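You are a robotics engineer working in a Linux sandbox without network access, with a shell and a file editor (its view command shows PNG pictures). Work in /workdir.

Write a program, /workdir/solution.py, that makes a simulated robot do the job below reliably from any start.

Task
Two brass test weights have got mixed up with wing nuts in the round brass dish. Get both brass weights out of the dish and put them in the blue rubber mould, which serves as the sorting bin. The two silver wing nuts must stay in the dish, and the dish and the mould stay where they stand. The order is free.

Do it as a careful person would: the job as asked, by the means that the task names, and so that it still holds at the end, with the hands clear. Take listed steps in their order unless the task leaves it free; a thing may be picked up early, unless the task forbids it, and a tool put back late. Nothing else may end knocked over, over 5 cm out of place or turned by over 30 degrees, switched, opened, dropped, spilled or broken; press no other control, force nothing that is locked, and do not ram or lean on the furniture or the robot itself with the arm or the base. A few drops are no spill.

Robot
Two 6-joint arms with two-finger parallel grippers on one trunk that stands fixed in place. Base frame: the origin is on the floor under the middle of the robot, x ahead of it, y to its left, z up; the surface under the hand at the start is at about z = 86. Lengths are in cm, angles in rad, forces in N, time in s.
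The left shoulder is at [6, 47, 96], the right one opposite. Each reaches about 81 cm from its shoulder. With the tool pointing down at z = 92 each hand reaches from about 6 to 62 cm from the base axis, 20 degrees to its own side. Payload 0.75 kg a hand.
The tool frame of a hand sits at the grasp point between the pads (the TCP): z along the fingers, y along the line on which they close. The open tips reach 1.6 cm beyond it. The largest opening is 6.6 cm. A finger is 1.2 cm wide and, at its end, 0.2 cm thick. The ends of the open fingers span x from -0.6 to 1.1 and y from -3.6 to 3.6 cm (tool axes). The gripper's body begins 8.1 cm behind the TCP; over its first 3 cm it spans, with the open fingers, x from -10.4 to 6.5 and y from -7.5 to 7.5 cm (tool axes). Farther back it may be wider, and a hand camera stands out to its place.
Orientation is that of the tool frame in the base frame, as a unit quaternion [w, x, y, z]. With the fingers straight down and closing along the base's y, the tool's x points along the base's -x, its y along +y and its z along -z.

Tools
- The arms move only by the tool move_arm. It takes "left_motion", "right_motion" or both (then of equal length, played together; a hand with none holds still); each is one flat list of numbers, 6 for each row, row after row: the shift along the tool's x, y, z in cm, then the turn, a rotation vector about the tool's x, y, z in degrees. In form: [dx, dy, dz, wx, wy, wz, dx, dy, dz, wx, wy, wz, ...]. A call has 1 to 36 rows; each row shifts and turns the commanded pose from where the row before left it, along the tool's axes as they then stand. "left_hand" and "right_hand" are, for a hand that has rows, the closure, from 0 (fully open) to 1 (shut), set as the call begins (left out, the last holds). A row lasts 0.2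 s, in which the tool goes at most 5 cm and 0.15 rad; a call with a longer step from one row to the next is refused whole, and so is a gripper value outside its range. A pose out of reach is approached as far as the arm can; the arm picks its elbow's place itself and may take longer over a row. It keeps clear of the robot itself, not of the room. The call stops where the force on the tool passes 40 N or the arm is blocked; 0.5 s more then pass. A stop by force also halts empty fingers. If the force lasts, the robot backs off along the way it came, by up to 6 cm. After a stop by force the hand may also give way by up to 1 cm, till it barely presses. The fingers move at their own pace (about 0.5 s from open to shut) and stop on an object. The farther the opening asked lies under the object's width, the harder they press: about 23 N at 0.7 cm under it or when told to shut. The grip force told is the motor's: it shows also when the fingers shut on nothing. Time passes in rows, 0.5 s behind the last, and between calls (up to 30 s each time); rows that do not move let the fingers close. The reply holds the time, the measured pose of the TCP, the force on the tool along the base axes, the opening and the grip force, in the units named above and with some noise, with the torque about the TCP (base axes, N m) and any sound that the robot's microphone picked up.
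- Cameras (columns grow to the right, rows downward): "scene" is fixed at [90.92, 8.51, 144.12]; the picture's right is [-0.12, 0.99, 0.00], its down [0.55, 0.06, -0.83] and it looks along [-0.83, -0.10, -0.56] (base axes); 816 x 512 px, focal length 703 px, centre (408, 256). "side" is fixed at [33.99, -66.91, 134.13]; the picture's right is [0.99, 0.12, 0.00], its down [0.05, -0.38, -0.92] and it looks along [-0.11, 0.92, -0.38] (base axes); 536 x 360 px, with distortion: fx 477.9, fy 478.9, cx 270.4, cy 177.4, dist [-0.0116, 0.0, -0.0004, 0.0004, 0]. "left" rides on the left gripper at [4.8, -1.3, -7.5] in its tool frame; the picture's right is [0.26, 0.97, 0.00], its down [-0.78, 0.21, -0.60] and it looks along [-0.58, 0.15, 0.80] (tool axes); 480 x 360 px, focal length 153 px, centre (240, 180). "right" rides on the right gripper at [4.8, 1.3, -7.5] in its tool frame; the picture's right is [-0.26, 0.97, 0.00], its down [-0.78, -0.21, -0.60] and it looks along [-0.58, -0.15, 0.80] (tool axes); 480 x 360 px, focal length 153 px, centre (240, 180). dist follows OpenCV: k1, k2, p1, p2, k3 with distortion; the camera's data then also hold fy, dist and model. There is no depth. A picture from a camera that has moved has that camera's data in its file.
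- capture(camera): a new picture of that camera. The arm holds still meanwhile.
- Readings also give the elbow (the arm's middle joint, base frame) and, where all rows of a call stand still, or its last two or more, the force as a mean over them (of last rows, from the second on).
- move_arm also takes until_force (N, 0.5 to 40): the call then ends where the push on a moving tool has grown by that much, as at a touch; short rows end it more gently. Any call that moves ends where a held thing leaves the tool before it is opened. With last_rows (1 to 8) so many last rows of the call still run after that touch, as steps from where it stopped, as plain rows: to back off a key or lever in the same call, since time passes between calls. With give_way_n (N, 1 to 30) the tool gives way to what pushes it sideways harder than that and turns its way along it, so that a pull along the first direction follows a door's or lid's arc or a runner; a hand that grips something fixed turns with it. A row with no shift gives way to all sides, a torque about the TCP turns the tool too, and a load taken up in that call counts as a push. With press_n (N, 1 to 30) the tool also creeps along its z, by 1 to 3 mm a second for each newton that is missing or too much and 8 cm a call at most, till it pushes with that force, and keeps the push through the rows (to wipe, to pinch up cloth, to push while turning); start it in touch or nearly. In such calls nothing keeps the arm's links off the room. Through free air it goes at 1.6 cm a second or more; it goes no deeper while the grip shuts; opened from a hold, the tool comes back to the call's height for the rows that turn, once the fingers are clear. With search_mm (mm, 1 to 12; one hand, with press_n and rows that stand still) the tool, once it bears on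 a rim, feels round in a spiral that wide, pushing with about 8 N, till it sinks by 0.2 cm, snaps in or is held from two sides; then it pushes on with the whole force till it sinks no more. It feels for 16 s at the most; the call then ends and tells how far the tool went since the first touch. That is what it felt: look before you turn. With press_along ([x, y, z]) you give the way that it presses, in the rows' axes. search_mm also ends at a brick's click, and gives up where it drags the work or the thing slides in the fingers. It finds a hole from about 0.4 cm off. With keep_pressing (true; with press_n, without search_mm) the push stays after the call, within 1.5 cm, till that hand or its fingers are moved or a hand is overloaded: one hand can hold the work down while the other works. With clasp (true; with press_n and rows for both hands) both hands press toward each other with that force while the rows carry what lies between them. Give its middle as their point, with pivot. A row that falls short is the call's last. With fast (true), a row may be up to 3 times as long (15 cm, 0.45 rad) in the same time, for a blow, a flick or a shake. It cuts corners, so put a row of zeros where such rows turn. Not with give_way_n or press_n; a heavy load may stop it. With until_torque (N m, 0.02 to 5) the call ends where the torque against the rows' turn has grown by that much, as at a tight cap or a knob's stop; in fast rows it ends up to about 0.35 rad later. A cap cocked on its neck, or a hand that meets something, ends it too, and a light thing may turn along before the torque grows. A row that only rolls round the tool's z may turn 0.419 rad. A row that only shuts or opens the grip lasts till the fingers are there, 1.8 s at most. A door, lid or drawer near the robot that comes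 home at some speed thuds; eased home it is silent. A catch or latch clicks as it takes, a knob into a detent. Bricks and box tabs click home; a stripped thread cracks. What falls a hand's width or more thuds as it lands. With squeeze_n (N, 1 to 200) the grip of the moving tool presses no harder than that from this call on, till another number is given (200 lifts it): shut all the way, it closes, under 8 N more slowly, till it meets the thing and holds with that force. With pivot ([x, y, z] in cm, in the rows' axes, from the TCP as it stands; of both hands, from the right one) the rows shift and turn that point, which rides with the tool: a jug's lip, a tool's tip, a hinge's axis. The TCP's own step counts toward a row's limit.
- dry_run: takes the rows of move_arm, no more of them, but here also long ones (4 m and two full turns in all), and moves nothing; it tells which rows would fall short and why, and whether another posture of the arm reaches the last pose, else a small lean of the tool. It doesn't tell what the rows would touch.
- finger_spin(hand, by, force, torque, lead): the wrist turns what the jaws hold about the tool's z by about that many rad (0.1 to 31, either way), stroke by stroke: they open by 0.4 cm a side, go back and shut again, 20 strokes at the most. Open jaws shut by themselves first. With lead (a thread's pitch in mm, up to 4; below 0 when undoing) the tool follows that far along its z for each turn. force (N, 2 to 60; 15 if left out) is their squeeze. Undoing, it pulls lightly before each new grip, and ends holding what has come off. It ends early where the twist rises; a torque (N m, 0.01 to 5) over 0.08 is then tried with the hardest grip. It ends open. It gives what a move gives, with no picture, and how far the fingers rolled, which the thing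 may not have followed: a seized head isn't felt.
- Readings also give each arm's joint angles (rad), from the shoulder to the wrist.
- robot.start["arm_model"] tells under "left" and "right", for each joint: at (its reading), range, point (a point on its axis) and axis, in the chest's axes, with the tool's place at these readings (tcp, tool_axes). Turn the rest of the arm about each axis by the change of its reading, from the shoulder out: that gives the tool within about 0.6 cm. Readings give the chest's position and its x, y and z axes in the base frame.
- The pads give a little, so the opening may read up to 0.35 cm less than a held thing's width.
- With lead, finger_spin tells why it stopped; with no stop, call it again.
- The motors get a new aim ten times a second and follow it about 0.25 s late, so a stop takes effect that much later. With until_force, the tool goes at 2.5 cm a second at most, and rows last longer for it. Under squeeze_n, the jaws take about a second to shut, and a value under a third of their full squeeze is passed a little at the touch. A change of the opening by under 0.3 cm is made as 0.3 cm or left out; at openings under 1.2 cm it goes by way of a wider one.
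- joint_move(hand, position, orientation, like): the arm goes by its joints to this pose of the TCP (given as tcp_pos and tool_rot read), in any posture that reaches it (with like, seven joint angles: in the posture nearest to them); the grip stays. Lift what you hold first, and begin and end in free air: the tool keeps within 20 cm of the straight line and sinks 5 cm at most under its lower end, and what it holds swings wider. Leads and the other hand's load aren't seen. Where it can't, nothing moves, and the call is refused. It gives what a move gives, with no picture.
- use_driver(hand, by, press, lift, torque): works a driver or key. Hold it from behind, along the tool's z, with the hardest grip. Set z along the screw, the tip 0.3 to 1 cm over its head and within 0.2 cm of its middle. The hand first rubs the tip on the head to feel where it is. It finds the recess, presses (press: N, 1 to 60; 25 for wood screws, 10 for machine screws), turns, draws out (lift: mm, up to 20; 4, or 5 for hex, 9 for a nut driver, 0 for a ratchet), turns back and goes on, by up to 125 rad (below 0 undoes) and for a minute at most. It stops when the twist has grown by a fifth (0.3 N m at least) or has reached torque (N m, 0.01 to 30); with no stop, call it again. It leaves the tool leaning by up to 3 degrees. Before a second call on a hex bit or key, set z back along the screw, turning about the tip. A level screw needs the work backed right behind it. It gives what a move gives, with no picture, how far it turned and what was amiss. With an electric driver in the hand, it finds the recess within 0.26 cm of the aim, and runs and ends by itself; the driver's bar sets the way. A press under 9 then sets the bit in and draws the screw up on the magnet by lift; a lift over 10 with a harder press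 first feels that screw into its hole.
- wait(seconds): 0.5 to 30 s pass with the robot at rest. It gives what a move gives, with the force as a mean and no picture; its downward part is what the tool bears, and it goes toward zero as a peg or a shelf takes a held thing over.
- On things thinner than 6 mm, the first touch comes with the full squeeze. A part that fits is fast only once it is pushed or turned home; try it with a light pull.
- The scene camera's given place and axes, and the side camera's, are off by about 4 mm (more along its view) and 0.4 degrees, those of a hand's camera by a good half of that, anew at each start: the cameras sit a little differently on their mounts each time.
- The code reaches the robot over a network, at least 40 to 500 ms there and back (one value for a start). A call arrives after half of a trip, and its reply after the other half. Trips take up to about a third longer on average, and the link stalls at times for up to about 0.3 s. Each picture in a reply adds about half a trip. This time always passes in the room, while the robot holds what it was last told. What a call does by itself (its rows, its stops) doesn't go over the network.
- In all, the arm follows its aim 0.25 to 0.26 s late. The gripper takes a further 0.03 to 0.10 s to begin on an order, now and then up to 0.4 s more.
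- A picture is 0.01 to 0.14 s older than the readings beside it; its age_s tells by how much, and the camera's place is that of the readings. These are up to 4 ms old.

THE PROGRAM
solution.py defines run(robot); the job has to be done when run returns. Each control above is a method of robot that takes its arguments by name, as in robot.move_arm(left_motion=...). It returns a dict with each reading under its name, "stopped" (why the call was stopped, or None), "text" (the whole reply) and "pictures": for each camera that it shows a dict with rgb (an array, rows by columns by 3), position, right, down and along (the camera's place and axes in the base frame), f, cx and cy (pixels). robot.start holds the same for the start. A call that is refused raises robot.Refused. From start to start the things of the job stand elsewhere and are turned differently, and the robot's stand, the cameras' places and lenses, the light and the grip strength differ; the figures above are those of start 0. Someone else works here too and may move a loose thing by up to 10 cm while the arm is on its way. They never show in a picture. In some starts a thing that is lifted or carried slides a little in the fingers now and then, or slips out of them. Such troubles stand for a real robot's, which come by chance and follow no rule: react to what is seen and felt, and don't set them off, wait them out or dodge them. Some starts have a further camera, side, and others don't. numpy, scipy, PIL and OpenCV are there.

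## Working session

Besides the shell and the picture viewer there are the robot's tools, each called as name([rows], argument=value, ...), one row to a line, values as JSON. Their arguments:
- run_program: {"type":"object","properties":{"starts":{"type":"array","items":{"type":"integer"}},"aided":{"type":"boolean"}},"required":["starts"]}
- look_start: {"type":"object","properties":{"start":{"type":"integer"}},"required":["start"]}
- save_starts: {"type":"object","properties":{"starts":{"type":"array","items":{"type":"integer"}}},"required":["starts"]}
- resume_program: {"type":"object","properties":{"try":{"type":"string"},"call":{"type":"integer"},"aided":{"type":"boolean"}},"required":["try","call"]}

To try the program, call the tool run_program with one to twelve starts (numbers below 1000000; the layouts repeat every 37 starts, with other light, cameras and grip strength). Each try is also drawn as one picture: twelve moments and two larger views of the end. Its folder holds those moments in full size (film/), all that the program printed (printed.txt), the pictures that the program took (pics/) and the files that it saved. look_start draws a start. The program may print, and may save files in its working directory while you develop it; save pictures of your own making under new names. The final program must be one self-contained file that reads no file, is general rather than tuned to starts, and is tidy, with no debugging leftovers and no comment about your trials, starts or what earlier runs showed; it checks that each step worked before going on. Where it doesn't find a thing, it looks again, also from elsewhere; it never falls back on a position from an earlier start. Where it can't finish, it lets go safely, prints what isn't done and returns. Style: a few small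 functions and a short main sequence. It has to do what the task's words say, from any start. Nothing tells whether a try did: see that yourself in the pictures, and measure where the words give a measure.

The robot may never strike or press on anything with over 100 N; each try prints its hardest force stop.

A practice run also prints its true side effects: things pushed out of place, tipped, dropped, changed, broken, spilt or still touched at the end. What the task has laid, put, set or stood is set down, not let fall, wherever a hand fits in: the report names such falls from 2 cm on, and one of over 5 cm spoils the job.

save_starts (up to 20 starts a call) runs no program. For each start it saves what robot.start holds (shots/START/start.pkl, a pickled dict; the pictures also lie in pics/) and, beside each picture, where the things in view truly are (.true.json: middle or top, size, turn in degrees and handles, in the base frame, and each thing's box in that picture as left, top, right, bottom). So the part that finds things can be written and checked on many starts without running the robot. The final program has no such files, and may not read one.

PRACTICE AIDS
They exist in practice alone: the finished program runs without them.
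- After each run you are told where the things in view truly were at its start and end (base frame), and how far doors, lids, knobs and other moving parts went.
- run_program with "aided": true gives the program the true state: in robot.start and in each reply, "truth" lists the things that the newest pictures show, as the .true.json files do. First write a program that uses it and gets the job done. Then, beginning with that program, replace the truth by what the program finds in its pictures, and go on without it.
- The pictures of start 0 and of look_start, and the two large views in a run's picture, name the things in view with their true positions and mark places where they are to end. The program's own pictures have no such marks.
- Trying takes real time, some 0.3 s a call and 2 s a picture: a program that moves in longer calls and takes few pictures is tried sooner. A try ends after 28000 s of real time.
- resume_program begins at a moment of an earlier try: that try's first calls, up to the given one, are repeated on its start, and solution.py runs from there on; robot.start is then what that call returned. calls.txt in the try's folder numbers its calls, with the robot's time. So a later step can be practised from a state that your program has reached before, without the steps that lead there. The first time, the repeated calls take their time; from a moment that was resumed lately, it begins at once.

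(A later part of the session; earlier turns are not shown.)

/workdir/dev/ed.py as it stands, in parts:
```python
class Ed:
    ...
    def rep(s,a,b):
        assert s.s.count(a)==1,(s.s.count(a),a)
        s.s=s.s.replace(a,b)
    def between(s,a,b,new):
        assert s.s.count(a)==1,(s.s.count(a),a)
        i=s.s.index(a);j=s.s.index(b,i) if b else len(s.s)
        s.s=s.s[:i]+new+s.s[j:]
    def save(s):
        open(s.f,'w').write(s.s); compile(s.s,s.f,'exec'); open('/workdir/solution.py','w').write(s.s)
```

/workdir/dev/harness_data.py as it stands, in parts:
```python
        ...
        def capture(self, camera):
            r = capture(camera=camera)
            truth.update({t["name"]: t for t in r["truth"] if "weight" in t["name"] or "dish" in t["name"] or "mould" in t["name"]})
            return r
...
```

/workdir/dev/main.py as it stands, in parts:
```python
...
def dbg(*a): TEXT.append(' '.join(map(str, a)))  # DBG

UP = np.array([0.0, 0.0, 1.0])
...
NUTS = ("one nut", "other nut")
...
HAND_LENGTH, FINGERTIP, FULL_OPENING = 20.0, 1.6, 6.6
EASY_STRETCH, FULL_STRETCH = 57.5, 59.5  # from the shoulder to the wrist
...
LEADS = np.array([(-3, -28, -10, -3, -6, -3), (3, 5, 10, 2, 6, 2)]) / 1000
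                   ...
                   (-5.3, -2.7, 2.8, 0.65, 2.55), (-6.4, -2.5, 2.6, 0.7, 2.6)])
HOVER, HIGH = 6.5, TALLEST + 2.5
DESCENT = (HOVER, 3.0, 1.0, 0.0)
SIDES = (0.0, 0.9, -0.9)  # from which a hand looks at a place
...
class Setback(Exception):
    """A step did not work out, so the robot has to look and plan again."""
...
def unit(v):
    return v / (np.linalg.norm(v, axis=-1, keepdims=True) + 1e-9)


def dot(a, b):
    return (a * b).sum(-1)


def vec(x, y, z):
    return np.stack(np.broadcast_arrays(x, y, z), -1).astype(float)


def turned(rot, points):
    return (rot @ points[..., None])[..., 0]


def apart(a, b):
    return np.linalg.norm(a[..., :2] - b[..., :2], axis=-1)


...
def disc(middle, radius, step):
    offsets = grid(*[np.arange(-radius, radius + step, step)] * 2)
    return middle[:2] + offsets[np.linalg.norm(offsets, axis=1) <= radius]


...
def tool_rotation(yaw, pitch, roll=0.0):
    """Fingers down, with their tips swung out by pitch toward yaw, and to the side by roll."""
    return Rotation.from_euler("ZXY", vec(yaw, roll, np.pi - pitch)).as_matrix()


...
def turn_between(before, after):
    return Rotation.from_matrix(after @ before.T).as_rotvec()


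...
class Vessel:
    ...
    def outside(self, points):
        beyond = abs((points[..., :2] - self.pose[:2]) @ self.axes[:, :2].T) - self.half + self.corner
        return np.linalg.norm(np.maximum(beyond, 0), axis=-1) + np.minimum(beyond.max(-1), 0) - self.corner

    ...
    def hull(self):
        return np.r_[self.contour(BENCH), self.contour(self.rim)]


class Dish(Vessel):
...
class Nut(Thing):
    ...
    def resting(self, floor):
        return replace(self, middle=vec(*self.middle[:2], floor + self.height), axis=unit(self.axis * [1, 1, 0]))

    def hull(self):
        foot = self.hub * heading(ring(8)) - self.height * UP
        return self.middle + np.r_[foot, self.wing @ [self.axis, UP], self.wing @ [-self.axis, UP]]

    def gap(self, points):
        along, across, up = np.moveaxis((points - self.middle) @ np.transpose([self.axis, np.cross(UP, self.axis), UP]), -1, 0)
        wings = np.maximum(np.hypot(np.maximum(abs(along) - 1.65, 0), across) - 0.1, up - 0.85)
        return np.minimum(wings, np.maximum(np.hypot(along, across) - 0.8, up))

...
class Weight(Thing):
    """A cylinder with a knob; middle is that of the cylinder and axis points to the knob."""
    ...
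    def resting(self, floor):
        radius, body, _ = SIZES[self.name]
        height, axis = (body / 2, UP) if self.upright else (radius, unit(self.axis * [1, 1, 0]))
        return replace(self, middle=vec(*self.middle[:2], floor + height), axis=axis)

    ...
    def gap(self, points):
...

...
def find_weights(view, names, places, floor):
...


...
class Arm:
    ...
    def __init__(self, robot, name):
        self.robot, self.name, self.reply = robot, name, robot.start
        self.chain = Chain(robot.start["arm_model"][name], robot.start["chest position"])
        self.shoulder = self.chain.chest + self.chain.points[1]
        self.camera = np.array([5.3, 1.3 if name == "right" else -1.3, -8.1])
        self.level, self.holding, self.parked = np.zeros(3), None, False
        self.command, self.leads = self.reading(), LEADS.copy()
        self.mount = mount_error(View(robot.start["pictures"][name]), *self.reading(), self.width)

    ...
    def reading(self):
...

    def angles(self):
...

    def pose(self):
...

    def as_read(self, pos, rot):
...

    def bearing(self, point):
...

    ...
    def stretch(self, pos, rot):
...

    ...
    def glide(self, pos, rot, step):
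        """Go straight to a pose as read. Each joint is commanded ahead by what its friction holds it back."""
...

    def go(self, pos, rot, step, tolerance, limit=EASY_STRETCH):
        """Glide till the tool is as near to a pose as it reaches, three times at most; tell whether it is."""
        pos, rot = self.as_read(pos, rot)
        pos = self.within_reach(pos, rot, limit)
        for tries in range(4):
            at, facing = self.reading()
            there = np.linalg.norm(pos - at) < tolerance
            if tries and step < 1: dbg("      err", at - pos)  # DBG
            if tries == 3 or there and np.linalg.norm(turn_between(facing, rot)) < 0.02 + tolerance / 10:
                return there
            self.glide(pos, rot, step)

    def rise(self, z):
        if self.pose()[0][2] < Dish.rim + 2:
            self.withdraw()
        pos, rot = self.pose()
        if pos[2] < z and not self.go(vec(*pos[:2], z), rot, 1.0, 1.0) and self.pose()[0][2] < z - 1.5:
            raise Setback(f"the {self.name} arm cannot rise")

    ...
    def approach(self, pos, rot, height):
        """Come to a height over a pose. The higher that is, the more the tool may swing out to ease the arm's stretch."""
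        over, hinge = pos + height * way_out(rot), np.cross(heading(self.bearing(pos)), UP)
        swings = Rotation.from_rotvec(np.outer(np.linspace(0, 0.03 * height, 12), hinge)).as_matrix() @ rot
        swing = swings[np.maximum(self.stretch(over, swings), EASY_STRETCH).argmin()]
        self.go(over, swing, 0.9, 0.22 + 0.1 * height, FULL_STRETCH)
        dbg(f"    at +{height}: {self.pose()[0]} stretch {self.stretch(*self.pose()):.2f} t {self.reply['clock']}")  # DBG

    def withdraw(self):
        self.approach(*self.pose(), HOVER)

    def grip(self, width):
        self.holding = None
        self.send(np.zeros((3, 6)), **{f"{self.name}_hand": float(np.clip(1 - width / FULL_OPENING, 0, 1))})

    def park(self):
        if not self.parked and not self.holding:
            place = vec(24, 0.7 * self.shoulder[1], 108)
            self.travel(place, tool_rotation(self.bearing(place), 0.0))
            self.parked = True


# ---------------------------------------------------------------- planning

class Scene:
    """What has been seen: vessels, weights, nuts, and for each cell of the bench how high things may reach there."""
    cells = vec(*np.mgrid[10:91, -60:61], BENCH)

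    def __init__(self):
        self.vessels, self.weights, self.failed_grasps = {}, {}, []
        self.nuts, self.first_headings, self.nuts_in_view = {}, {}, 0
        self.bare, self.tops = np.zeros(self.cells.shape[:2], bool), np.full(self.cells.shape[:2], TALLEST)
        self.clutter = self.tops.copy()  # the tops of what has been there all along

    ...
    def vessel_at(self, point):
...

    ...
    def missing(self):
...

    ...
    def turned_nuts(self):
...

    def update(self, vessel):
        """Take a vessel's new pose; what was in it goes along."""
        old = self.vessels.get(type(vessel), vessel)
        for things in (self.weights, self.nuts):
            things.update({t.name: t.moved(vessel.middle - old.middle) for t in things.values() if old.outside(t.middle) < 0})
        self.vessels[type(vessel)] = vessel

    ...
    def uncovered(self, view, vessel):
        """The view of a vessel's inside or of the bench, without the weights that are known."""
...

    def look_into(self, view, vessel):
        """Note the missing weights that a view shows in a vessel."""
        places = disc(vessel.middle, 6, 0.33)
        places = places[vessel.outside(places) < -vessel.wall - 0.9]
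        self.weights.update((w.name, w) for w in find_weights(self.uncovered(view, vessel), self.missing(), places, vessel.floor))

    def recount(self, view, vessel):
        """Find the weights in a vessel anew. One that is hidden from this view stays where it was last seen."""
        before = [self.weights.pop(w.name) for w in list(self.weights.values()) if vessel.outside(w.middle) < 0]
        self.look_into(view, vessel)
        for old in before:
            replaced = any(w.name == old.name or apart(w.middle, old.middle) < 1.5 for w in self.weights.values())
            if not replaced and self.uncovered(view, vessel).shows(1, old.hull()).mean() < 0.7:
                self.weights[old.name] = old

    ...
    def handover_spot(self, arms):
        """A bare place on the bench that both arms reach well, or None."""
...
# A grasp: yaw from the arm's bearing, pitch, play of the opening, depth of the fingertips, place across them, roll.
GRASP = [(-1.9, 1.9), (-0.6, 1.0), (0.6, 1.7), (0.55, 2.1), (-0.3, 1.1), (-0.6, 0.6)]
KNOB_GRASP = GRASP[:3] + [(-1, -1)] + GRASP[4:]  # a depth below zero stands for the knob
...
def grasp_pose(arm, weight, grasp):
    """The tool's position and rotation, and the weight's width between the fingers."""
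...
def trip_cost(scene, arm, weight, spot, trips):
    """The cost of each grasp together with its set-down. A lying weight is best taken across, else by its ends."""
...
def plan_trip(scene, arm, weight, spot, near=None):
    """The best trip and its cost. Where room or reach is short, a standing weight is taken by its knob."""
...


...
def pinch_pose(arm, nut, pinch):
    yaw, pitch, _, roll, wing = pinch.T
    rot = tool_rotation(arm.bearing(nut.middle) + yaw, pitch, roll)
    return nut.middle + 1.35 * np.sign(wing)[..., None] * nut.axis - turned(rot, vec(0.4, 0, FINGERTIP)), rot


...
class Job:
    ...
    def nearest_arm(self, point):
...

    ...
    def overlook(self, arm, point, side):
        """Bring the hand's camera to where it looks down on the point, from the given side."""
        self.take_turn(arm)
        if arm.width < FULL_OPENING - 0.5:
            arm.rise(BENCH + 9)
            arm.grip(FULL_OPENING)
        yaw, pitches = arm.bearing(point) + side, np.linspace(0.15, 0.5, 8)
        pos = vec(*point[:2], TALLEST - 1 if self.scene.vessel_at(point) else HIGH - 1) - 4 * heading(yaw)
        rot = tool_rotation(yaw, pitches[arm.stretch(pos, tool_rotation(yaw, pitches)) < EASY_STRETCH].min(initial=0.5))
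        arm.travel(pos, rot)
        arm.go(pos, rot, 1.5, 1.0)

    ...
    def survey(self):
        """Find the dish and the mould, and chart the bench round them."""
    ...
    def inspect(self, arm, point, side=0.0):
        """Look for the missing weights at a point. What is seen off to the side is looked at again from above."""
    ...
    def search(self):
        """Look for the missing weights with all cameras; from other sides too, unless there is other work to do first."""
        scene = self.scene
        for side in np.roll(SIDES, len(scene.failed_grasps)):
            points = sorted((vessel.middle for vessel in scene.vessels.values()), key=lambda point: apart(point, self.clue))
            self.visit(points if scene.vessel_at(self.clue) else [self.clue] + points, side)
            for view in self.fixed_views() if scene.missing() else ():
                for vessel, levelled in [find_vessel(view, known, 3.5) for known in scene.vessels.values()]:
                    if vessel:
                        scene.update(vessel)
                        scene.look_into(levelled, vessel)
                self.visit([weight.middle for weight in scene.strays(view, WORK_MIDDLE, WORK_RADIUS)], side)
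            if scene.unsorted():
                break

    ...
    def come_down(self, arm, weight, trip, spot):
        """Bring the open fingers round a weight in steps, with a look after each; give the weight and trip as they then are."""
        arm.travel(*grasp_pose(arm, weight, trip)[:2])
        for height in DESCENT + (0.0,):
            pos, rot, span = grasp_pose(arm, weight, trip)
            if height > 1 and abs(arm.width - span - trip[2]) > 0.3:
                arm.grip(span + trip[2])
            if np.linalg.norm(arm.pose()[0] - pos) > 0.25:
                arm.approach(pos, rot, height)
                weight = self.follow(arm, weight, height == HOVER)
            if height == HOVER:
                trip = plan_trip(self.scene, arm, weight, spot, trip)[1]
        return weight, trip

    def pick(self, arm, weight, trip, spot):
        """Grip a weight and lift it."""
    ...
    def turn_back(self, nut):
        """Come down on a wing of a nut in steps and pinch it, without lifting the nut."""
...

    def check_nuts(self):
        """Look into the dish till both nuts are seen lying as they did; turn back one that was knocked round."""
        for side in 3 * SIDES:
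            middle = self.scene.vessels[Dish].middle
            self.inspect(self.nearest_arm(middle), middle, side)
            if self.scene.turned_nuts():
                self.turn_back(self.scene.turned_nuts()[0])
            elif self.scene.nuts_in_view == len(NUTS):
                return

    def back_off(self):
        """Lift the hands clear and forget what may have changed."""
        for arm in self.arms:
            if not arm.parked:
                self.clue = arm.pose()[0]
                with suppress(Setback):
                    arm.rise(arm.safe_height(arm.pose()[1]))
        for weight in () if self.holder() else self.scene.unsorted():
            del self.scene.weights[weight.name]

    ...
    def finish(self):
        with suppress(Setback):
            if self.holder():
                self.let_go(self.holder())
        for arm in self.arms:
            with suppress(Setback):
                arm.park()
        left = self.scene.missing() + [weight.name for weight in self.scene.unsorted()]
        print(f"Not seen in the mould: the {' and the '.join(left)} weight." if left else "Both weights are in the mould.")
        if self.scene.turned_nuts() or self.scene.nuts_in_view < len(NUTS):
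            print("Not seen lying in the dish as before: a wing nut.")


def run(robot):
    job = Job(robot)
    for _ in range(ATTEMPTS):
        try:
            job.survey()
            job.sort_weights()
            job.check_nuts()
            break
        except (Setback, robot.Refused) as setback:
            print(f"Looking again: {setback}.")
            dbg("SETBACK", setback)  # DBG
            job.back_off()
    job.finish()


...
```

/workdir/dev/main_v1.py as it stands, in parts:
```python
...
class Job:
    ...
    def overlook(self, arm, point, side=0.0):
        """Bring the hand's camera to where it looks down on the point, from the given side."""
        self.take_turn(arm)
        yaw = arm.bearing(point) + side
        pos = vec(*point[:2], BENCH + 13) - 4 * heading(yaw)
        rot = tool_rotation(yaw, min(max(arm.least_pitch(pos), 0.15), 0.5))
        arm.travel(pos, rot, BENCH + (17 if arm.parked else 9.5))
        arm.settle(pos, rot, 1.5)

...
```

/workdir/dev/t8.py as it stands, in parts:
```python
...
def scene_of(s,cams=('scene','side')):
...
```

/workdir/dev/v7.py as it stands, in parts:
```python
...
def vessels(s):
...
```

```bash
cd /workdir/dev; cp main.py main_v5.py; cat ed.py; python3 - <<'E'
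from ed import Ed
e=Ed()
# wrist bend
e.rep('''HAND_LENGTH, FINGERTIP, FULL_OPENING = 20.0, 1.6, 6.6
''','''ARM_LENGTH, HAND_LENGTH, FINGERTIP, FULL_OPENING = 60.6, 20.0, 1.6, 6.6
''')
e.rep('''    def within_reach(self''','''    def bend(self, pos, rot):
        """By what angle the hand points below the forearm. A wrist that goes straight flips over."""
        wrist, hand = self.wrist(pos, rot), rot[..., 2]
        forearm = np.arcsin(unit(wrist)[..., 2]) - np.arccos(np.minimum(np.linalg.norm(wrist, axis=-1) / ARM_LENGTH, 1))
        return forearm - np.arctan2(hand[..., 2], dot(hand, unit(wrist * [1, 1, 0])))

    def within_reach(self''')
e.rep('''        """What speaks against each tool pose at a thing, or with it at a goal: a long stretch and tight gaps."""''',
'''        """What speaks against each tool pose at a thing, or with it at a goal: tight gaps, the arm's posture, past failures."""''')
e.rep('''        stretch = arm.stretch(pos, rot)[:, 0]
        self.info = f"gap {gap[0]:.2f} tall {tall[0]:.1f} stretch {stretch[0]:.1f} pos {pos[0, 0]}"  # DBG
        return (10 * np.maximum(0.8 - gap, 0) ** 2 + 2 * np.log1p(tall)
                + 0.25 * np.maximum(stretch - 56.5, 0) ** 2 + 8 * np.maximum(stretch - 58.2, 0) ** 2)
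''','''        stretch, bend = arm.stretch(pos, rot)[:, 0], arm.bend(pos, rot)[:, 0]
        failures = sum((apart(pos[:, 0], place) < 2) * np.exp(-((rot - facing) ** 2).sum((1, 2, 3)) / 0.3)
                       for place, facing in self.failed_poses)
        self.info = f"gap {gap[0]:.2f} tall {tall[0]:.1f} stretch {stretch[0]:.1f} bend {bend[0]:.2f} pos {pos[0, 0]}"  # DBG
        return (10 * excess(0.8, gap) + 60 * excess(-0.1, gap) + 2 * np.log1p(tall) + 5 * failures
                + 0.25 * excess(stretch, 56.5) + 8 * excess(stretch, 58.2) + 1000 * excess(0.4, bend))
''')
e.rep('''def heading(angle):''','''def excess(value, limit):
    """The square of how far a value lies above a limit."""
    return np.maximum(value - limit, 0) ** 2


def heading(angle):''')
e.rep('''        excess = np.linalg.norm(wrist[:2]) - np.sqrt(limit ** 2 - wrist[2] ** 2)
        return pos - max(excess, 0) * unit(wrist * [1, 1, 0])''','''        beyond = np.linalg.norm(wrist[:2]) - np.sqrt(limit ** 2 - wrist[2] ** 2)
        return pos - max(beyond, 0) * unit(wrist * [1, 1, 0])''')
e.rep('''cost = (np.maximum(reach - 58, 0) / 5) ** 2 + 0.3 * np.maximum(9 - room, 0) ** 2 + 0.3 * np.maximum(7 - gap, 0) ** 2''','''cost = 0.04 * excess(reach, 58) + 0.3 * excess(9, room) + 0.3 * excess(7, gap)''')
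e.rep('8 * np.maximum(drop - 1.2, 0) ** 2','8 * excess(drop, 1.2)')
e.rep('+ np.maximum(crowding, 0) ** 2)','+ excess(crowding, 0))')
e.rep('15 * np.maximum(1.1 - depth, 0) ** 2','15 * excess(1.1, depth)')
e.rep('20 * np.maximum(1.0 - play, 0) ** 2','20 * excess(1.0, play)')
e.rep('300 * np.maximum(turn - 0.6, 0) ** 2','300 * excess(turn, 0.6)')
e.rep('''    for middle, facing in scene.failed_grasps:
        cost += 5 * (apart(middle, weight.middle) < 2) * np.exp(-((rot - facing) ** 2).sum((1, 2)) / 0.3)
''','')
e.rep('self.vessels, self.weights, self.failed_grasps = {}, {}, []','self.vessels, self.weights, self.failed_poses = {}, {}, []')
e.rep('len(scene.failed_grasps)','len(scene.failed_poses)')
e.rep('''        self.scene.failed_grasps.append((weight.middle, grasp_pose(arm, weight, trip)[1]))
''','')
e.rep('del self.scene.weights[weight.name], self.scene.failed_grasps[-1]','del self.scene.weights[weight.name]')
e.save()
E
cat > t27.py <<'E'
from t8 import *
import re
from multiprocessing import Pool
def one(s):
    sc,arms=scene_of(s,('scene',));d=sc.vessels[Dish];spot=sc.handover_spot(arms)
    near=min(arms,key=lambda a:apart(a.shoulder,d.middle))
    o=f'{s:2d} r{apart(near.shoulder,d.middle):.0f}'
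    rng=np.random.default_rng(s);W=dict(sc.weights);n=0
    while n<10:
        k=rng.choice(list(W))
        w=Weight(k,W[k].middle+vec(*rng.normal(size=2)*2.2,0),heading(rng.uniform(0,6.28))).resting(d.floor)
        if d.outside(w.hull()).max()>-0.3 or min(t.gap(w.hull()).min() for t in sc.nuts.values())<0 or min(w.gap(t.hull()).min() for t in sc.nuts.values())<0: continue
        n+=1;sc.weights={k:w}
        c,trip,arm=min([(*plan_trip(sc,a,w,spot),a) for a in arms],key=lambda r:r[0])
        trip_cost(sc,arm,w,spot,trip[None]);pos,rot,span=grasp_pose(arm,w,trip)
        rel=(w.middle-d.middle);b=near.bearing(d.middle)
        o+=f"\n   {k} ({rel@heading(b):4.1f},{rel@heading(b+1.57):4.1f}) ax{np.degrees(np.arctan2(w.axis[1],w.axis[0])-b)%360:4.0f} {arm.name[0]}{c:4.0f} mis{np.degrees(np.arcsin(abs(rot[:,1]@w.axis))):3.0f} {np.degrees(trip[[0,1,5]]).round()} {trip[2:5]} {sc.info1.split('pos')[0]}"
    return o
if __name__=='__main__': print(*Pool(2).map(one,list(map(int,sys.argv[1:]))),sep='\n')
E
time OMP_NUM_THREADS=1 python3 t27.py 32 10 13 3
```

```text
class Ed:
    def __init__(s,f='/workdir/dev/main.py'): s.f=f; s.s=open(f).read()
    def rep(s,a,b):
        assert s.s.count(a)==1,(s.s.count(a),a)
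        s.s=s.s.replace(a,b)
    def between(s,a,b,new):
        assert s.s.count(a)==1,(s.s.count(a),a)
        i=s.s.index(a);j=s.s.index(b,i) if b else len(s.s)
        s.s=s.s[:i]+new+s.s[j:]
    def save(s):
        open(s.f,'w').write(s.s); compile(s.s,s.f,'exec'); open('/workdir/solution.py','w').write(s.s)
32 r68
   small ( 4.5,-0.6) ax  80 r  22 mis 83 [-5. 43.  5.] [1.7  1.09 0.59] gap -0.14 tall 2.0 stretch 58.5 bend 0.68 
   large (-2.6,-1.4) ax  19 r  23 mis  1 [19. 25. -4.] [0.95 0.61 1.1 ] gap -0.18 tall 2.0 stretch 58.4 bend 1.07 
   large (-3.7,-1.7) ax 257 r  71 mis 69 [  6.  20. -11.] [0.71 0.55 1.04] gap -0.55 tall 0.0 stretch 58.7 bend 1.16 
   small ( 3.4, 2.1) ax 348 r  15 mis  1 [-14.  39.  12.] [1.   0.89 0.36] gap -0.12 tall 0.0 stretch 58.0 bend 0.70 
   large (-2.2,-2.6) ax 203 r  26 mis  0 [25. 24. -9.] [1.33 0.55 1.1 ] gap -0.22 tall 3.7 stretch 58.5 bend 1.06 
   small ( 3.9,-2.3) ax  62 r  20 mis 81 [-24.  43.   9.] [1.65 1.06 0.55] gap -0.11 tall 0.0 stretch 58.5 bend 0.69 
   large ( 0.9, 0.2) ax 143 r   9 mis  1 [-36.  32.  13.] [0.99 1.26 0.84] gap 0.29 tall 0.0 stretch 58.3 bend 0.86 
   small ( 0.3,-1.4) ax 102 r  19 mis 84 [11. 30. -5.] [1.15 0.87 0.52] gap -0.08 tall 2.0 stretch 58.4 bend 0.93 
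   small ( 2.4,-2.3) ax  66 r  20 mis 87 [-19.  51.  -0.] [1.38 0.95 0.22] gap -0.22 tall 0.0 stretch 55.2 bend 0.39 
   small ( 4.5,-0.6) ax 101 r  22 mis 84 [ 6. 43.  1.] [1.69 1.1  0.59] gap -0.15 tall 4.0 stretch 58.5 bend 0.68 
10 r69
   small ( 0.9,-0.0) ax  18 r  11 mis  0 [18. 34. -8.] [0.98 1.14 0.58] gap 0.20 tall 2.0 stretch 58.2 bend 0.83 
   small ( 2.9, 1.0) ax 213 r  18 mis  2 [30. 49. -0.] [ 1.7   0.91 -0.03] gap -0.04 tall 6.0 stretch 58.2 bend 0.65 
   large (-2.9,-1.9) ax 262 r  63 mis 74 [  0.  24. -14.] [0.96 0.55 0.92] gap -0.52 tall 1.2 stretch 58.8 bend 1.09 
   small ( 1.2, 0.9) ax 236 r  19 mis 11 [ 43.  34. -17.] [1.53 0.76 0.81] gap 0.04 tall 0.0 stretch 58.6 bend 0.84 
   small ( 3.4, 1.5) ax  46 r  42 mis 61 [-19.  40.  14.] [1.08 0.67 0.48] gap -0.15 tall 0.0 stretch 58.5 bend 0.71 
   large (-3.7, 1.7) ax 151 r  50 mis  9 [-22.  23.   2.] [1.12 0.55 1.1 ] gap -0.58 tall 0.0 stretch 58.8 bend 1.14 
   large (-2.3,-1.7) ax  54 r  58 mis 33 [23. 27. -4.] [0.96 0.55 1.08] gap -0.31 tall 8.0 stretch 58.6 bend 1.05 
   large (-1.9, 0.3) ax 244 r  36 mis 78 [-15.  28.  -3.] [0.85 0.66 0.73] gap -0.32 tall 0.0 stretch 58.6 bend 1.03 
   large (-3.5, 1.9) ax 122 r  80 mis 44 [-15.  22.   7.] [1.03 0.55 1.07] gap -0.58 tall 0.0 stretch 58.8 bend 1.12 
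   large (-2.2,-1.5) ax 320 r  39 mis 13 [-25.  34. -10.] [0.79 0.56 1.1 ] gap -0.32 tall 0.0 stretch 58.8 bend 1.04 
13 r61
   small ( 2.8, 1.9) ax  74 r   8 mis  0 [ 73.   5. -20.] [1.31 0.83 0.47] gap 0.32 tall 0.0 stretch 58.2 bend 1.13 
   large (-4.2,-0.3) ax 129 r  31 mis 13 [-37.  18. -18.] [1.2  0.55 1.1 ] gap -0.26 tall 0.0 stretch 58.5 bend 1.50 
   large (-4.6,-0.4) ax  13 r  16 mis  4 [10.  3.  3.] [0.99 0.93 1.1 ] gap -0.02 tall 4.0 stretch 58.3 bend 1.47 
   large (-0.2,-0.8) ax 236 r   3 mis  0 [ 57.   6. -11.] [1.59 0.98 0.47] gap 0.53 tall 0.0 stretch 58.0 bend 1.26 
   large (-2.8, 2.2) ax 316 r  14 mis  2 [-44.   2.   7.] [0.99 0.94 0.94] gap 0.03 tall 4.0 stretch 58.3 bend 1.39 
   small ( 1.4,-0.6) ax 312 r   5 mis  0 [-48.  27.   2.] [1.03 1.05 0.26] gap 0.41 tall 0.0 stretch 57.3 bend 1.11 
   large (-2.3, 0.4) ax 207 r   8 mis  2 [24. 13.  9.] [1.33 0.93 0.83] gap 0.48 tall 4.0 stretch 58.2 bend 1.37 
   large (-1.2,-0.5) ax 187 r   6 mis  2 [ 10.   9. -13.] [1.06 1.04 0.64] gap 0.26 tall 0.0 stretch 58.2 bend 1.31 
   large (-4.3,-0.5) ax  29 r  20 mis  4 [26.  8. 10.] [0.95 0.92 1.1 ] gap -0.09 tall 8.0 stretch 58.3 bend 1.47 
   small ( 1.3,-0.3) ax 137 r   4 mis  0 [-43.  27.   2.] [1.17 1.04 0.38] gap 0.46 tall 0.0 stretch 56.6 bend 1.04 
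 3 r53
   large (-4.3,-0.3) ax 135 r  11 mis  1 [-43.   4. -26.] [1.15 0.9  0.72] gap 0.24 tall 0.0 stretch 56.2 bend 1.70 
   large (-3.2, 0.9) ax 196 r   7 mis  1 [14.  3. 13.] [1.22 1.04 0.72] gap 0.46 tall 0.0 stretch 52.4 bend 1.30 
   large (-2.9,-2.1) ax 284 r   6 mis  3 [-70.  13. -17.] [1.3  0.88 0.47] gap 0.38 tall 0.0 stretch 56.3 bend 1.64 
   large (-0.9,-0.6) ax 190 r   7 mis 86 [101.  -0.   4.] [1.38 1.02 0.41] gap 0.53 tall 0.0 stretch 54.7 bend 1.43 
   small ( 1.6,-0.9) ax  68 r   4 mis  3 [72.  3. -4.] [1.67 0.97 0.48] gap 0.64 tall 0.0 stretch 54.6 bend 1.26 
   large (-2.4,-1.6) ax 165 r   5 mis  0 [-13.   9. -15.] [1.25 0.99 0.65] gap 0.45 tall 0.0 stretch 51.2 bend 1.17 
   large (-0.9,-0.2) ax  40 r   3 mis  2 [42. 11. -4.] [1.45 1.07 0.82] gap 0.51 tall 0.0 stretch 50.3 bend 1.03 
   small ( 1.0,-0.1) ax 208 r   4 mis  4 [31. 18. -2.] [1.23 1.08 0.43] gap 0.35 tall 0.0 stretch 50.0 bend 0.92 
   small ( 3.1,-0.4) ax 330 r   2 mis  0 [-30.  20.   2.] [1.51 1.01 0.41] gap 0.58 tall 0.0 stretch 51.4 bend 0.92 
   small ( 3.8, 2.2) ax 230 r   5 mis  3 [ 44.  22. -11.] [1.4  0.92 0.56] gap 0.39 tall 0.0 stretch 50.4 bend 0.80 
real	0m33.557s
user	1m4.602s
sys	0m0.877s
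```

```bash
cd /workdir/dev; python3 - <<'E'
from ed import Ed
e=Ed()
e.rep('(0.55, 2.1), (-0.3, 1.1), (-0.6, 0.6)]','(0.55, 2.1), (-0.5, 1.35), (-0.6, 0.6)]')
e.rep('''        self.level, self.holding, self.parked = np.zeros(3), None, False
''','''        self.level, self.holding, self.aim, self.parked = np.zeros(3), None, None, False
''')
e.between('''    def go(self, pos''','''    def rise(self''','''    def go(self, pos, rot, step, tolerance, limit=EASY_STRETCH):
        """Glide till the tool is as near to a pose as it reaches, three times at most; tell whether it is."""
        pos, rot = self.as_read(pos, rot)
        pos, leads = self.within_reach(pos, rot, limit), self.leads
        for tries in range(4):
            at, facing = self.reading()
            there = np.linalg.norm(pos - at) < tolerance
            if tries and step < 1: dbg("      err", at - pos)  # DBG
            if tries == 2 and at[2] > pos[2] + tolerance + 0.45:
                self.leads = leads
                raise Setback(f"the {self.name} hand is blocked on its way down")
            if tries == 3 or there and np.linalg.norm(turn_between(facing, rot)) < 0.02 + tolerance / 10:
                return there
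            self.glide(pos, rot, step)

''')
e.rep('''        self.go(over, swing, 0.9, 0.22 + 0.1 * height, FULL_STRETCH)
''','''        self.aim = pos, rot
        self.go(over, swing, 0.9, 0.22 + 0.1 * height, FULL_STRETCH)
''')
e.rep('''    def withdraw(self):
        self.approach(*self.pose(), HOVER)
''','''    def withdraw(self):
        try:
            self.approach(*self.pose(), HOVER)
        finally:
            self.aim = None
''')
e.rep('''    def within_reach(self''','''    def easy_rotation(self, pos, yaw, most):
        """The steepest rotation, up to the most pitch, with which the arm reaches a place easily."""
        pitches = np.arange(0.15, most, 0.05)
        return tool_rotation(yaw, pitches[self.stretch(pos, tool_rotation(yaw, pitches)) < EASY_STRETCH].min(initial=most))

    def within_reach(self''')
e.rep('''        yaw, pitches = arm.bearing(point) + side, np.linspace(0.15, 0.5, 8)
''','''        yaw = arm.bearing(point) + side
''')
e.rep('''        rot = tool_rotation(yaw, pitches[arm.stretch(pos, tool_rotation(yaw, pitches)) < EASY_STRETCH].min(initial=0.5))
''','''        rot = arm.easy_rotation(pos, yaw, 0.5)
''')
e.between('''    def park(self):''','''

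# ---------------------------------------------------------------- planning''','''    def park(self):
        """Take the hand out of the way. A wrist that can't follow is brought back to its first posture."""
        if self.parked or self.holding:
            return
        place = vec(24, 0.7 * self.shoulder[1], 108)
        rot = tool_rotation(self.bearing(place), 0.0)
        self.rise(HIGH)
        if not self.go(place, rot, 3.0, 2.0) or self.angles()[4] < 0:
            self.reply = self.robot.joint_move(hand=self.name, position=place.tolist(),
                                               orientation=np.roll(Rotation.from_matrix(rot).as_quat(), 1).tolist(),
                                               like=list(self.robot.start[f"{self.name}_joint angles"]))
            self.command, self.leads = self.reading(), LEADS
        self.parked = True
''')
e.rep('self.command, self.leads = self.reading(), LEADS.copy()','self.command, self.leads = self.reading(), LEADS')
# identity
e.between('''    def look_into(self''','''        for old in before:''','''    def look_into(self, view, vessel, names):
        """Note those of the named weights that a view shows in a vessel."""
        places = disc(vessel.middle, 6, 0.33)
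        places = places[vessel.outside(places) < -vessel.wall - 0.9]
        self.weights.update((w.name, w) for w in find_weights(self.uncovered(view, vessel), names, places, vessel.floor))

    def recount(self, view, vessel):
        """Find the weights in a vessel anew. One that is hidden from this view stays where it was last seen."""
        before = [self.weights.pop(w.name) for w in list(self.weights.values()) if vessel.outside(w.middle) < 0]
        self.look_into(view, vessel, [weight.name for weight in before])
        self.look_into(view, vessel, self.missing())
''')
e.rep('scene.look_into(levelled, vessel)','scene.look_into(levelled, vessel, scene.missing())')
# dish home
e.rep('''        self.nuts, self.first_headings, self.nuts_in_view = {}, {}, 0
''','''        self.nuts, self.first_headings, self.nuts_in_view = {}, {}, 0
        self.dish_home = None  # where the dish stood before a finger first went into it
''')
e.rep('''    def update(self, vessel):''','''    def dish_shifted(self):
        return self.dish_home is not None and apart(self.dish_home, self.vessels[Dish].middle) > 1.8

    def update(self, vessel):''')
e.rep('''                trip = plan_trip(self.scene, arm, weight, spot, trip)[1]
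''','''                trip = plan_trip(self.scene, arm, weight, spot, trip)[1]
                if self.scene.dish_home is None and isinstance(self.scene.vessel_at(weight.middle), Dish):
                    self.scene.dish_home = self.scene.vessels[Dish].middle
''')
e.between('''    def check_nuts(self):''','''    def back_off''','''    def slide_back(self, arm):
        """Push the dish back to where it stood, with shut fingers against the nearer side of its rim."""
        home, middle = self.scene.dish_home, self.scene.vessels[Dish].middle
        way, yaw = unit(home - middle), arm.bearing(middle)
        rim = (Dish.rim - Dish.floor - 1.5) * UP - np.copysign(Dish.corner, way @ heading(yaw)) * way
        start, end = middle + rim - 2.2 * way, home + rim - 0.6 * way
        dbg(f"    SLIDE {middle} to {home}")  # DBG
        arm.grip(0)
        for tips in (start + HOVER * UP, start, end, end - way):
            rot = arm.easy_rotation(tips, yaw, 0.9)
            arm.go(tips - rot @ TIPS, rot, 0.6, 0.5)
        arm.withdraw()

    def check_dish(self):
        """Look till the dish and both nuts are seen lying as they did; put right what was knocked on the way."""
        scene = self.scene
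        arm = self.nearest_arm(scene.vessels[Dish].middle)
        for side in 3 * SIDES:
            self.inspect(arm, scene.vessels[Dish].middle, side)
            if scene.dish_shifted():
                self.slide_back(arm)
            elif scene.turned_nuts():
                self.turn_back(scene.turned_nuts()[0])
            elif scene.nuts_in_view == len(NUTS):
                return

''')
e.rep('job.check_nuts()','job.check_dish()')
e.rep('- turned(rot, vec(0.4, 0, FINGERTIP)), rot','- rot @ TIPS, rot')
e.rep('''HOVER, HIGH = 6.5''','''TIPS = np.array([0.4, 0.0, FINGERTIP])  # midway between the fingertips
HOVER, HIGH = 6.5''')
e.rep('''            if not arm.parked:
                self.clue = arm.pose()[0]
''','''            if arm.aim:
                self.scene.failed_poses.append(arm.aim)
            if not arm.parked:
                self.clue, arm.aim = arm.pose()[0], None
''')
e.rep('''            print("Not seen lying in the dish as before: a wing nut.")
''','''            print("Not seen lying in the dish as before: a wing nut.")
        if self.scene.dish_shifted():
            print("Not back where it stood: the dish.")
''')
e.save()
E
cat harness_drop.py; cat harness_nuts.py
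```

```text
_put = Job.put
def put(self, arm, spot):
    if not hasattr(self, "todo"):
        self.rnd = np.random.default_rng(int(abs(self.robot.start["left_tcp_pos"][0] * 100 + self.robot.start["right_tcp_pos"][1] * 1000)))
        self.todo = [["dish"], ["dish"], ["bench"], ["dish", "dish"], ["rim"]][self.rnd.integers(5)]
    if not self.todo:
        return _put(self, arm, spot)
    sc, rnd, place = self.scene, self.rnd, self.todo.pop()
    pos, rot = arm.pose()
    dish, mould = sc.vessels[Dish].middle, sc.vessels[Mould].middle
    goal = {"dish": 0.4 * dish + 0.6 * pos, "rim": dish + 7 * unit(mould - dish), "bench": dish + 9.5 * unit(mould - dish)}[place]
    rot = Rotation.from_rotvec(0.5 * heading(rnd.uniform(0, 6.28))).as_matrix() @ rot
    arm.go(vec(*goal[:2], 96), rot, 1.5, 1.0)
    arm.grip(arm.width + 1.5)
    raise Setback("HARNESS dropped it over the " + place)
Job.put = put


_check = Job.check_nuts
def check(self):
    if not hasattr(self, "teased"):
        self.teased = True
        rnd = np.random.default_rng(int(abs(self.robot.start["left_tcp_pos"][0] * 100 + self.robot.start["right_tcp_pos"][1] * 1000)))
        first = dict(self.scene.first_headings)
        turns = rnd.uniform(0.6, 1.5, 2) * rnd.choice([-1, 1], 2)
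        self.scene.first_headings = {k: Rotation.from_rotvec(t * UP).apply(a) for (k, a), t in zip(first.items(), turns)}
        try:
            _check(self)
        finally:
            self.scene.first_headings = first
        r = self.robot.capture(camera=self.nearest_arm(self.scene.vessels[Dish].middle).name)
        print("asked", np.degrees(turns).round(), [(t["centre"], t["yaw"], t.get("tilt")) for t in r["truth"] if "nut" in t["name"]])
    _check(self)
Job.check_nuts = check
```

```bash
cd /workdir/dev; sed -i 's/check_nuts/check_dish/' harness_nuts.py; cat > harness_slide.py <<'E'


def _run(robot):
    job = Job(robot)
    sc = job.scene
    rnd = np.random.default_rng(int(abs(robot.start["left_tcp_pos"][0] * 100 + robot.start["right_tcp_pos"][1] * 1000)))
    job.survey()
    arm = job.nearest_arm(sc.vessels[Dish].middle)
    def tell(what):
        r = robot.capture(camera=arm.name)
        print(what, [(t["name"], t["centre"], t["yaw"]) for t in r["truth"] if "dish" in t["name"]])
    # flip the wrist
    p = arm.shoulder * [1, 1, 0] + 48 * heading(arm.bearing(vec(48, 0, 0))) + 104 * UP
    try:
        for pitch in (0.5, 1.25):
            print("flip", arm.go(p, tool_rotation(arm.bearing(p) + 0.1, pitch), 2.0, 2.0), arm.angles())
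    except Setback as e:
        print(e)
    arm.park()
    print("parked", arm.angles(), arm.pose()[0])
    job.check_dish()
    home = sc.vessels[Dish].middle
    tell("home")
    sc.dish_home = home - 4 * heading(arm.bearing(home) + rnd.uniform(-0.3, 1.3))
    print("asked", sc.dish_home - home)
    job.check_dish()
    tell("away")
    sc.dish_home = home
    job.check_dish()
    tell("back")
    job.finish()
E
cat main.py harness_slide.py > ../solution.py
```

```text
(no output)
```

run_program(starts=[32,13,3], aided=true)

```text
start 32: the program crashed; ended at 18 s after 8 calls; force stops 0; side effects: none; picture: runs/024_start32/film.png
truly, at the start (base frame, cm): middle test weight middle [63.3, -5.1, 88.0], turned 5.0 degrees; soap mould middle [49.9, 10.9, 88.5], turned -43.0 degrees; large test weight middle [58.7, -9.5, 88.2], turned 5.0 degrees; vice crank middle [32.4, -56.1, 94.3], turned to 0.0 degrees (shut 0.0, open 360.0); bench vice jaw middle [43.7, -55.1, 94.3], slid to 0.0 (shut 0.0, open 5.6); mounting block middle [47.4, -78.8, 87.5], turned 19.0 degrees; diesel generator fuel cock middle [26.7, -79.1, 82.0], turned to -0.0 degrees (shut 0.0, open 90.0); diesel injector middle [41.7, 29.1, 92.5], turned 5.0 degrees; diesel generator tank lid middle [13.4, -91.5, 94.7], turned to -0.0 degrees (shut 0.0, open 100.0); diesel injector middle [41.3, 33.1, 92.5], turned 5.0 degrees; mounting block middle [55.4, -78.1, 87.5], turned 12.0 degrees; diesel injector middle [40.9, 37.1, 92.5], turned 5.0 degrees; injector rack middle [41.1, 35.1, 88.0], turned 5.0 degrees; diesel injector middle [40.6, 41.0, 92.5], turned 5.0 degrees; wing nut middle [58.3, -5.0, 87.2], turned 5.0 degrees; diesel generator ignition switch middle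 [17.1, -65.5, 69.5], turned to 0.0 degrees (shut 0.0, open 70.0)
truly, at the end (base frame, cm): middle test weight middle [63.3, -5.1, 88.0], turned 5.0 degrees; soap mould middle [49.9, 10.9, 88.5], turned -43.0 degrees; large test weight middle [58.7, -9.5, 88.2], turned 5.0 degrees; diesel injector middle [41.3, 33.1, 92.5], turned 5.0 degrees; diesel injector middle [40.9, 37.1, 92.5], turned 5.0 degrees; diesel injector middle [41.7, 29.1, 92.5], turned 5.0 degrees; diesel injector middle [40.6, 41.0, 92.5], turned 5.0 degrees; injector rack middle [41.1, 35.1, 88.0], turned 5.0 degrees; vice crank middle [32.4, -56.1, 94.3], turned to 0.0 degrees (shut 0.0, open 360.0); workshop rag middle [45.3, -31.5, 86.1], its own corners [[39.0, -41.4, 86.1], [53.6, -39.5, 86.1], [51.4, -22.0, 86.1], [36.8, -23.9, 86.2]], 100% lying open; rusty pipe nipple middle [38.3, 54.7, 87.3], turned 95.0 degrees; bench vice jaw middle [43.7, -55.1, 94.3], slid to 0.0 (shut 0.0, open 5.6); rusty coach bolt middle [37.3, 60.3, 86.9], turned 95.0 degrees; rusty hinge strap middle [37.2, 66.9, 86.4], turned 95.0 degrees; blow booth door middle [66.4, -32.1, 97.7], turned to 0.0 degrees (shut 0.0, open 105.0); injector tester pump lever middle [68.0, 29.5, 109.9], turned to -0.0 degrees (shut 0.0, open 40.0)
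truly, parts that move: vice crank turns from 0 (shut) to 360 (open) degrees: 0 at the start, 0 to 0 on the way, 0 at the end; bench vice jaw slides from 0 (shut) to 56 (open) mm: 0 at the start, 0 to 0 on the way, 0 at the end; diesel generator fuel cock turns from 0 (shut) to 90 (open) degrees: -0 at the start, -0 to -0 on the way, -0 at the end; diesel generator tank lid turns from 0 (shut) to 100 (open) degrees: -0 at the start, -0 to -0 on the way, -0 at the end; diesel generator ignition switch turns from 0 (shut) to 70 (open) degrees: 0 at the start, 0 to 0 on the way, 0 at the end; blow booth door turns from 0 (shut) to 105 (open) degrees: 0 at the start, 0 to 0 on the way, 0 at the end; injector tester pump lever turns from 0 (shut) to 40 (open) degrees: -0 at the start, -0 to -0 on the way, -0 at the end; battery charger switch turns from 0 (shut) to 70 (open) degrees: -0 at the start, -0 to -0 on the way, -0 at the end
flip True [ 0.82  0.1   1.61  0.05  0.95 -0.14]
flip True [ 0.78 -0.07  2.11  1.21  0.13 -1.3 ]
Traceback (most recent call last):
  File "solution.py", line 1338, in run
    try: _run(robot)  # DBG
         ~~~~^^^^^^^
  File "solution.py", line 1358, in _run
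    arm.park()
    ~~~~~~~~^^
  File "solution.py", line 719, in park
    if not self.go(place, rot, 3.0, 2.0) or self.angles()[4] < 0:
           ~~~~~~~^^^^^^^^^^^^^^^^^^^^^^
  File "solution.py", line 667, in go
    raise Setback(f"the {self.name} hand is blocked on its way down")
<run_path>.Setback: the right hand is blocked on its way down

start 13: the program ran to its end; ended at 82 s after 50 calls; force stops 0; side effects: none; picture: runs/024_start13/film.png
truly, at the start (base frame, cm): middle test weight middle [62.5, -15.7, 88.0], turned -6.0 degrees; soap mould middle [47.4, 0.6, 88.5], turned 61.0 degrees; large test weight middle [57.1, -19.2, 88.2], turned -6.0 degrees; diesel injector middle [50.3, 21.7, 92.5], turned -6.0 degrees; workshop rag middle [42.7, -38.6, 86.1], its own corners [[34.6, -47.2, 86.1], [49.3, -48.0, 86.1], [50.5, -30.3, 86.1], [35.8, -29.5, 86.2]], 100% lying open; diesel injector middle [50.7, 25.6, 92.5], turned -6.0 degrees; diesel injector middle [51.1, 29.6, 92.5], turned -6.0 degrees; wing nut middle [57.6, -14.7, 87.2], turned -6.0 degrees; brass dish middle [59.8, -17.4, 88.9], turned -6.0 degrees; injector rack middle [50.9, 27.6, 88.0], turned -6.0 degrees; diesel injector middle [51.5, 33.6, 92.5], turned -6.0 degrees; wing nut middle [62.1, -20.2, 87.2], turned -6.0 degrees; blow booth door middle [63.3, -43.1, 97.7], turned to 0.0 degrees (shut 0.0, open 105.0); vice crank middle [25.4, -60.3, 94.3], turned to 0.0 degrees (shut 0.0, open 360.0)
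truly, at the end (base frame, cm): middle test weight middle [62.7, -14.9, 88.0], turned -1.0 degrees; soap mould middle [47.4, 0.6, 88.5], turned 61.0 degrees; large test weight middle [57.6, -18.8, 88.2], turned -1.0 degrees; workshop rag middle [42.7, -38.6, 86.1], its own corners [[34.6, -47.2, 86.1], [49.3, -48.0, 86.1], [50.5, -30.3, 86.1], [35.8, -29.5, 86.2]], 100% lying open; vice crank middle [25.4, -60.3, 94.3], turned to 0.0 degrees (shut 0.0, open 360.0); diesel injector middle [51.1, 29.6, 92.5], turned -6.0 degrees; diesel injector middle [51.5, 33.6, 92.5], turned -6.0 degrees; diesel injector middle [50.7, 25.6, 92.5], turned -6.0 degrees; diesel injector middle [50.3, 21.7, 92.5], turned -6.0 degrees; injector rack middle [50.9, 27.6, 88.0], turned -6.0 degrees; bench vice jaw middle [36.7, -61.4, 94.3], slid to 0.0 (shut 0.0, open 5.6); rusty pipe nipple middle [51.8, 47.4, 87.3], turned 84.0 degrees; rusty coach bolt middle [51.8, 53.2, 86.9], turned 85.0 degrees; blow booth door middle [63.3, -43.1, 97.7], turned to 0.0 degrees (shut 0.0, open 105.0); wing nut middle [57.7, -14.3, 87.2], turned -1.0 degrees; rusty hinge strap middle [53.0, 59.6, 86.4], turned 84.0 degrees
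truly, parts that move: blow booth door turns from 0 (shut) to 105 (open) degrees: 0 at the start, 0 to 0 on the way, 0 at the end; vice crank turns from 0 (shut) to 360 (open) degrees: 0 at the start, 0 to 0 on the way, 0 at the end; bench vice jaw slides from 0 (shut) to 56 (open) mm: 0 at the start, 0 to 0 on the way, 0 at the end; battery charger switch turns from 0 (shut) to 70 (open) degrees: -0 at the start, -0 to -0 on the way, -0 at the end
flip True [ 0.82  0.09  1.6   0.07  0.95 -0.15]
flip True [ 0.78 -0.08  2.2   2.53  0.28 -2.61]
parked [ 0.67 -0.43  1.93  0.    1.64 -0.  ] [ 23.89 -32.84 107.87]
home [('brass dish', [59.8, -17.4, 88.9], -6.0)]
asked [-3.71 -1.5   0.  ]
away [('brass dish', [55.7, -18.9, 88.9], -2.0)]
back [('brass dish', [60.1, -16.9, 88.9], -1.0)]
Not seen in the mould: the large and the small weight.

start 3: the program ran to its end; ended at 82 s after 47 calls; force stops 0; side effects: none; picture: runs/024_start3/film.png
truly, at the start (base frame, cm): middle test weight middle [50.8, -12.6, 88.0], turned 7.0 degrees; soap mould middle [32.4, 8.5, 88.5], turned -70.0 degrees; large test weight middle [46.3, -17.2, 88.2], turned 7.0 degrees; diesel injector middle [40.5, 22.4, 92.5], turned 7.0 degrees; wing nut middle [45.8, -12.7, 87.2], turned 7.0 degrees; diesel injector middle [40.0, 26.4, 92.5], turned 7.0 degrees; brass dish middle [48.6, -14.9, 88.9], turned 7.0 degrees; diesel injector middle [39.6, 30.4, 92.5], turned 7.0 degrees; wing nut middle [51.3, -17.1, 87.2], turned 7.0 degrees; injector rack middle [39.8, 28.4, 88.0], turned 7.0 degrees; diesel injector middle [39.1, 34.3, 92.5], turned 7.0 degrees; workshop rag middle [45.6, -38.0, 86.1], its own corners [[39.5, -48.2, 86.1], [54.0, -45.9, 86.1], [51.5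, -28.4, 86.1], [36.9, -30.7, 86.2]], 100% lying open; injector tester pump lever middle [66.8, 23.4, 109.9], turned to -0.0 degrees (shut 0.0, open 40.0); blow booth door middle [66.7, -38.2, 97.7], turned to 0.0 degrees (shut 0.0, open 105.0); battery charger switch middle [69.6, -12.5, 90.5], turned to -0.0 degrees (shut 0.0, open 70.0)
truly, at the end (base frame, cm): middle test weight middle [51.0, -12.2, 88.0], turned 10.0 degrees; soap mould middle [32.4, 8.5, 88.5], turned -70.0 degrees; large test weight middle [46.7, -16.9, 88.2], turned 10.0 degrees; diesel injector middle [39.1, 34.3, 92.5], turned 7.0 degrees; diesel injector middle [39.6, 30.4, 92.5], turned 7.0 degrees; diesel injector middle [40.0, 26.4, 92.5], turned 7.0 degrees; diesel injector middle [40.5, 22.4, 92.5], turned 7.0 degrees; injector rack middle [39.8, 28.4, 88.0], turned 7.0 degrees; rusty pipe nipple middle [36.6, 47.9, 87.3], turned 97.0 degrees; rusty coach bolt middle [35.3, 53.5, 86.9], turned 97.0 degrees; workshop rag middle [45.6, -38.0, 86.1], its own corners [[39.5, -48.2, 86.1], [54.0, -45.9, 86.1], [51.5, -28.4, 86.1], [36.9, -30.7, 86.2]], 100% lying open; vice crank middle [33.2, -63.0, 94.3], turned to 0.0 degrees (shut 0.0, open 360.0); rusty hinge strap middle [35.2, 60.1, 86.4], turned 97.0 degrees; wing nut middle [46.0, -12.5, 87.2], turned 10.0 degrees; bench vice jaw middle [44.5, -61.7, 94.3], slid to 0.0 (shut 0.0, open 5.6); brass dish middle [48.8, -14.6, 88.9], turned 10.0 degrees
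truly, parts that move: injector tester pump lever turns from 0 (shut) to 40 (open) degrees: -0 at the start, -0 to -0 on the way, -0 at the end; blow booth door turns from 0 (shut) to 105 (open) degrees: 0 at the start, 0 to 0 on the way, 0 at the end; battery charger switch turns from 0 (shut) to 70 (open) degrees: -0 at the start, -0 to -0 on the way, -0 at the end; vice crank turns from 0 (shut) to 360 (open) degrees: 0 at the start, 0 to 0 on the way, 0 at the end; bench vice jaw slides from 0 (shut) to 56 (open) mm: 0 at the start, 0 to 0 on the way, 0 at the end; wire wheel switch turns from 0 (shut) to 70 (open) degrees: 0 at the start, 0 to 0 on the way, 0 at the end
flip True [ 0.82  0.08  1.61  0.08  0.95 -0.16]
flip True [ 0.78 -0.08  2.21  2.53  0.28 -2.61]
parked [ 0.66 -0.44  1.92  0.01  1.64 -0.01] [ 23.98 -32.82 108.25]
home [('brass dish', [48.6, -14.9, 88.9], 7.0)]
asked [-0.58 -3.96  0.  ]
away [('brass dish', [48.0, -19.4, 88.9], 7.0)]
back [('brass dish', [48.8, -14.6, 88.9], 10.0)]
Not seen in the mould: the large and the small weight.
```

```bash
cd /workdir/dev; python3 - <<'E'
from ed import Ed
e=Ed()
e.rep('''        if not self.go(place, rot, 3.0, 2.0) or self.angles()[4] < 0:
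''','''        with suppress(Setback):
            self.go(place, rot, 3.0, 2.0)
        if abs(self.angles()[3]) > np.pi / 2:
''')
e.rep("A wrist that can't follow is brought","A wrist that has flipped over is brought")
e.rep('''LEADS
        self.parked = True''','''LEADS
        self.parked = apart(self.pose()[0], place) < 5''')
e.rep('home + rim - 0.6 * way','home + rim - 1.0 * way')
e.rep('middle + rim - 2.2 * way','middle + rim - 2.4 * way')
e.save()
E
cat main.py harness_slide.py > ../solution.py
```

```text
(no output)
```

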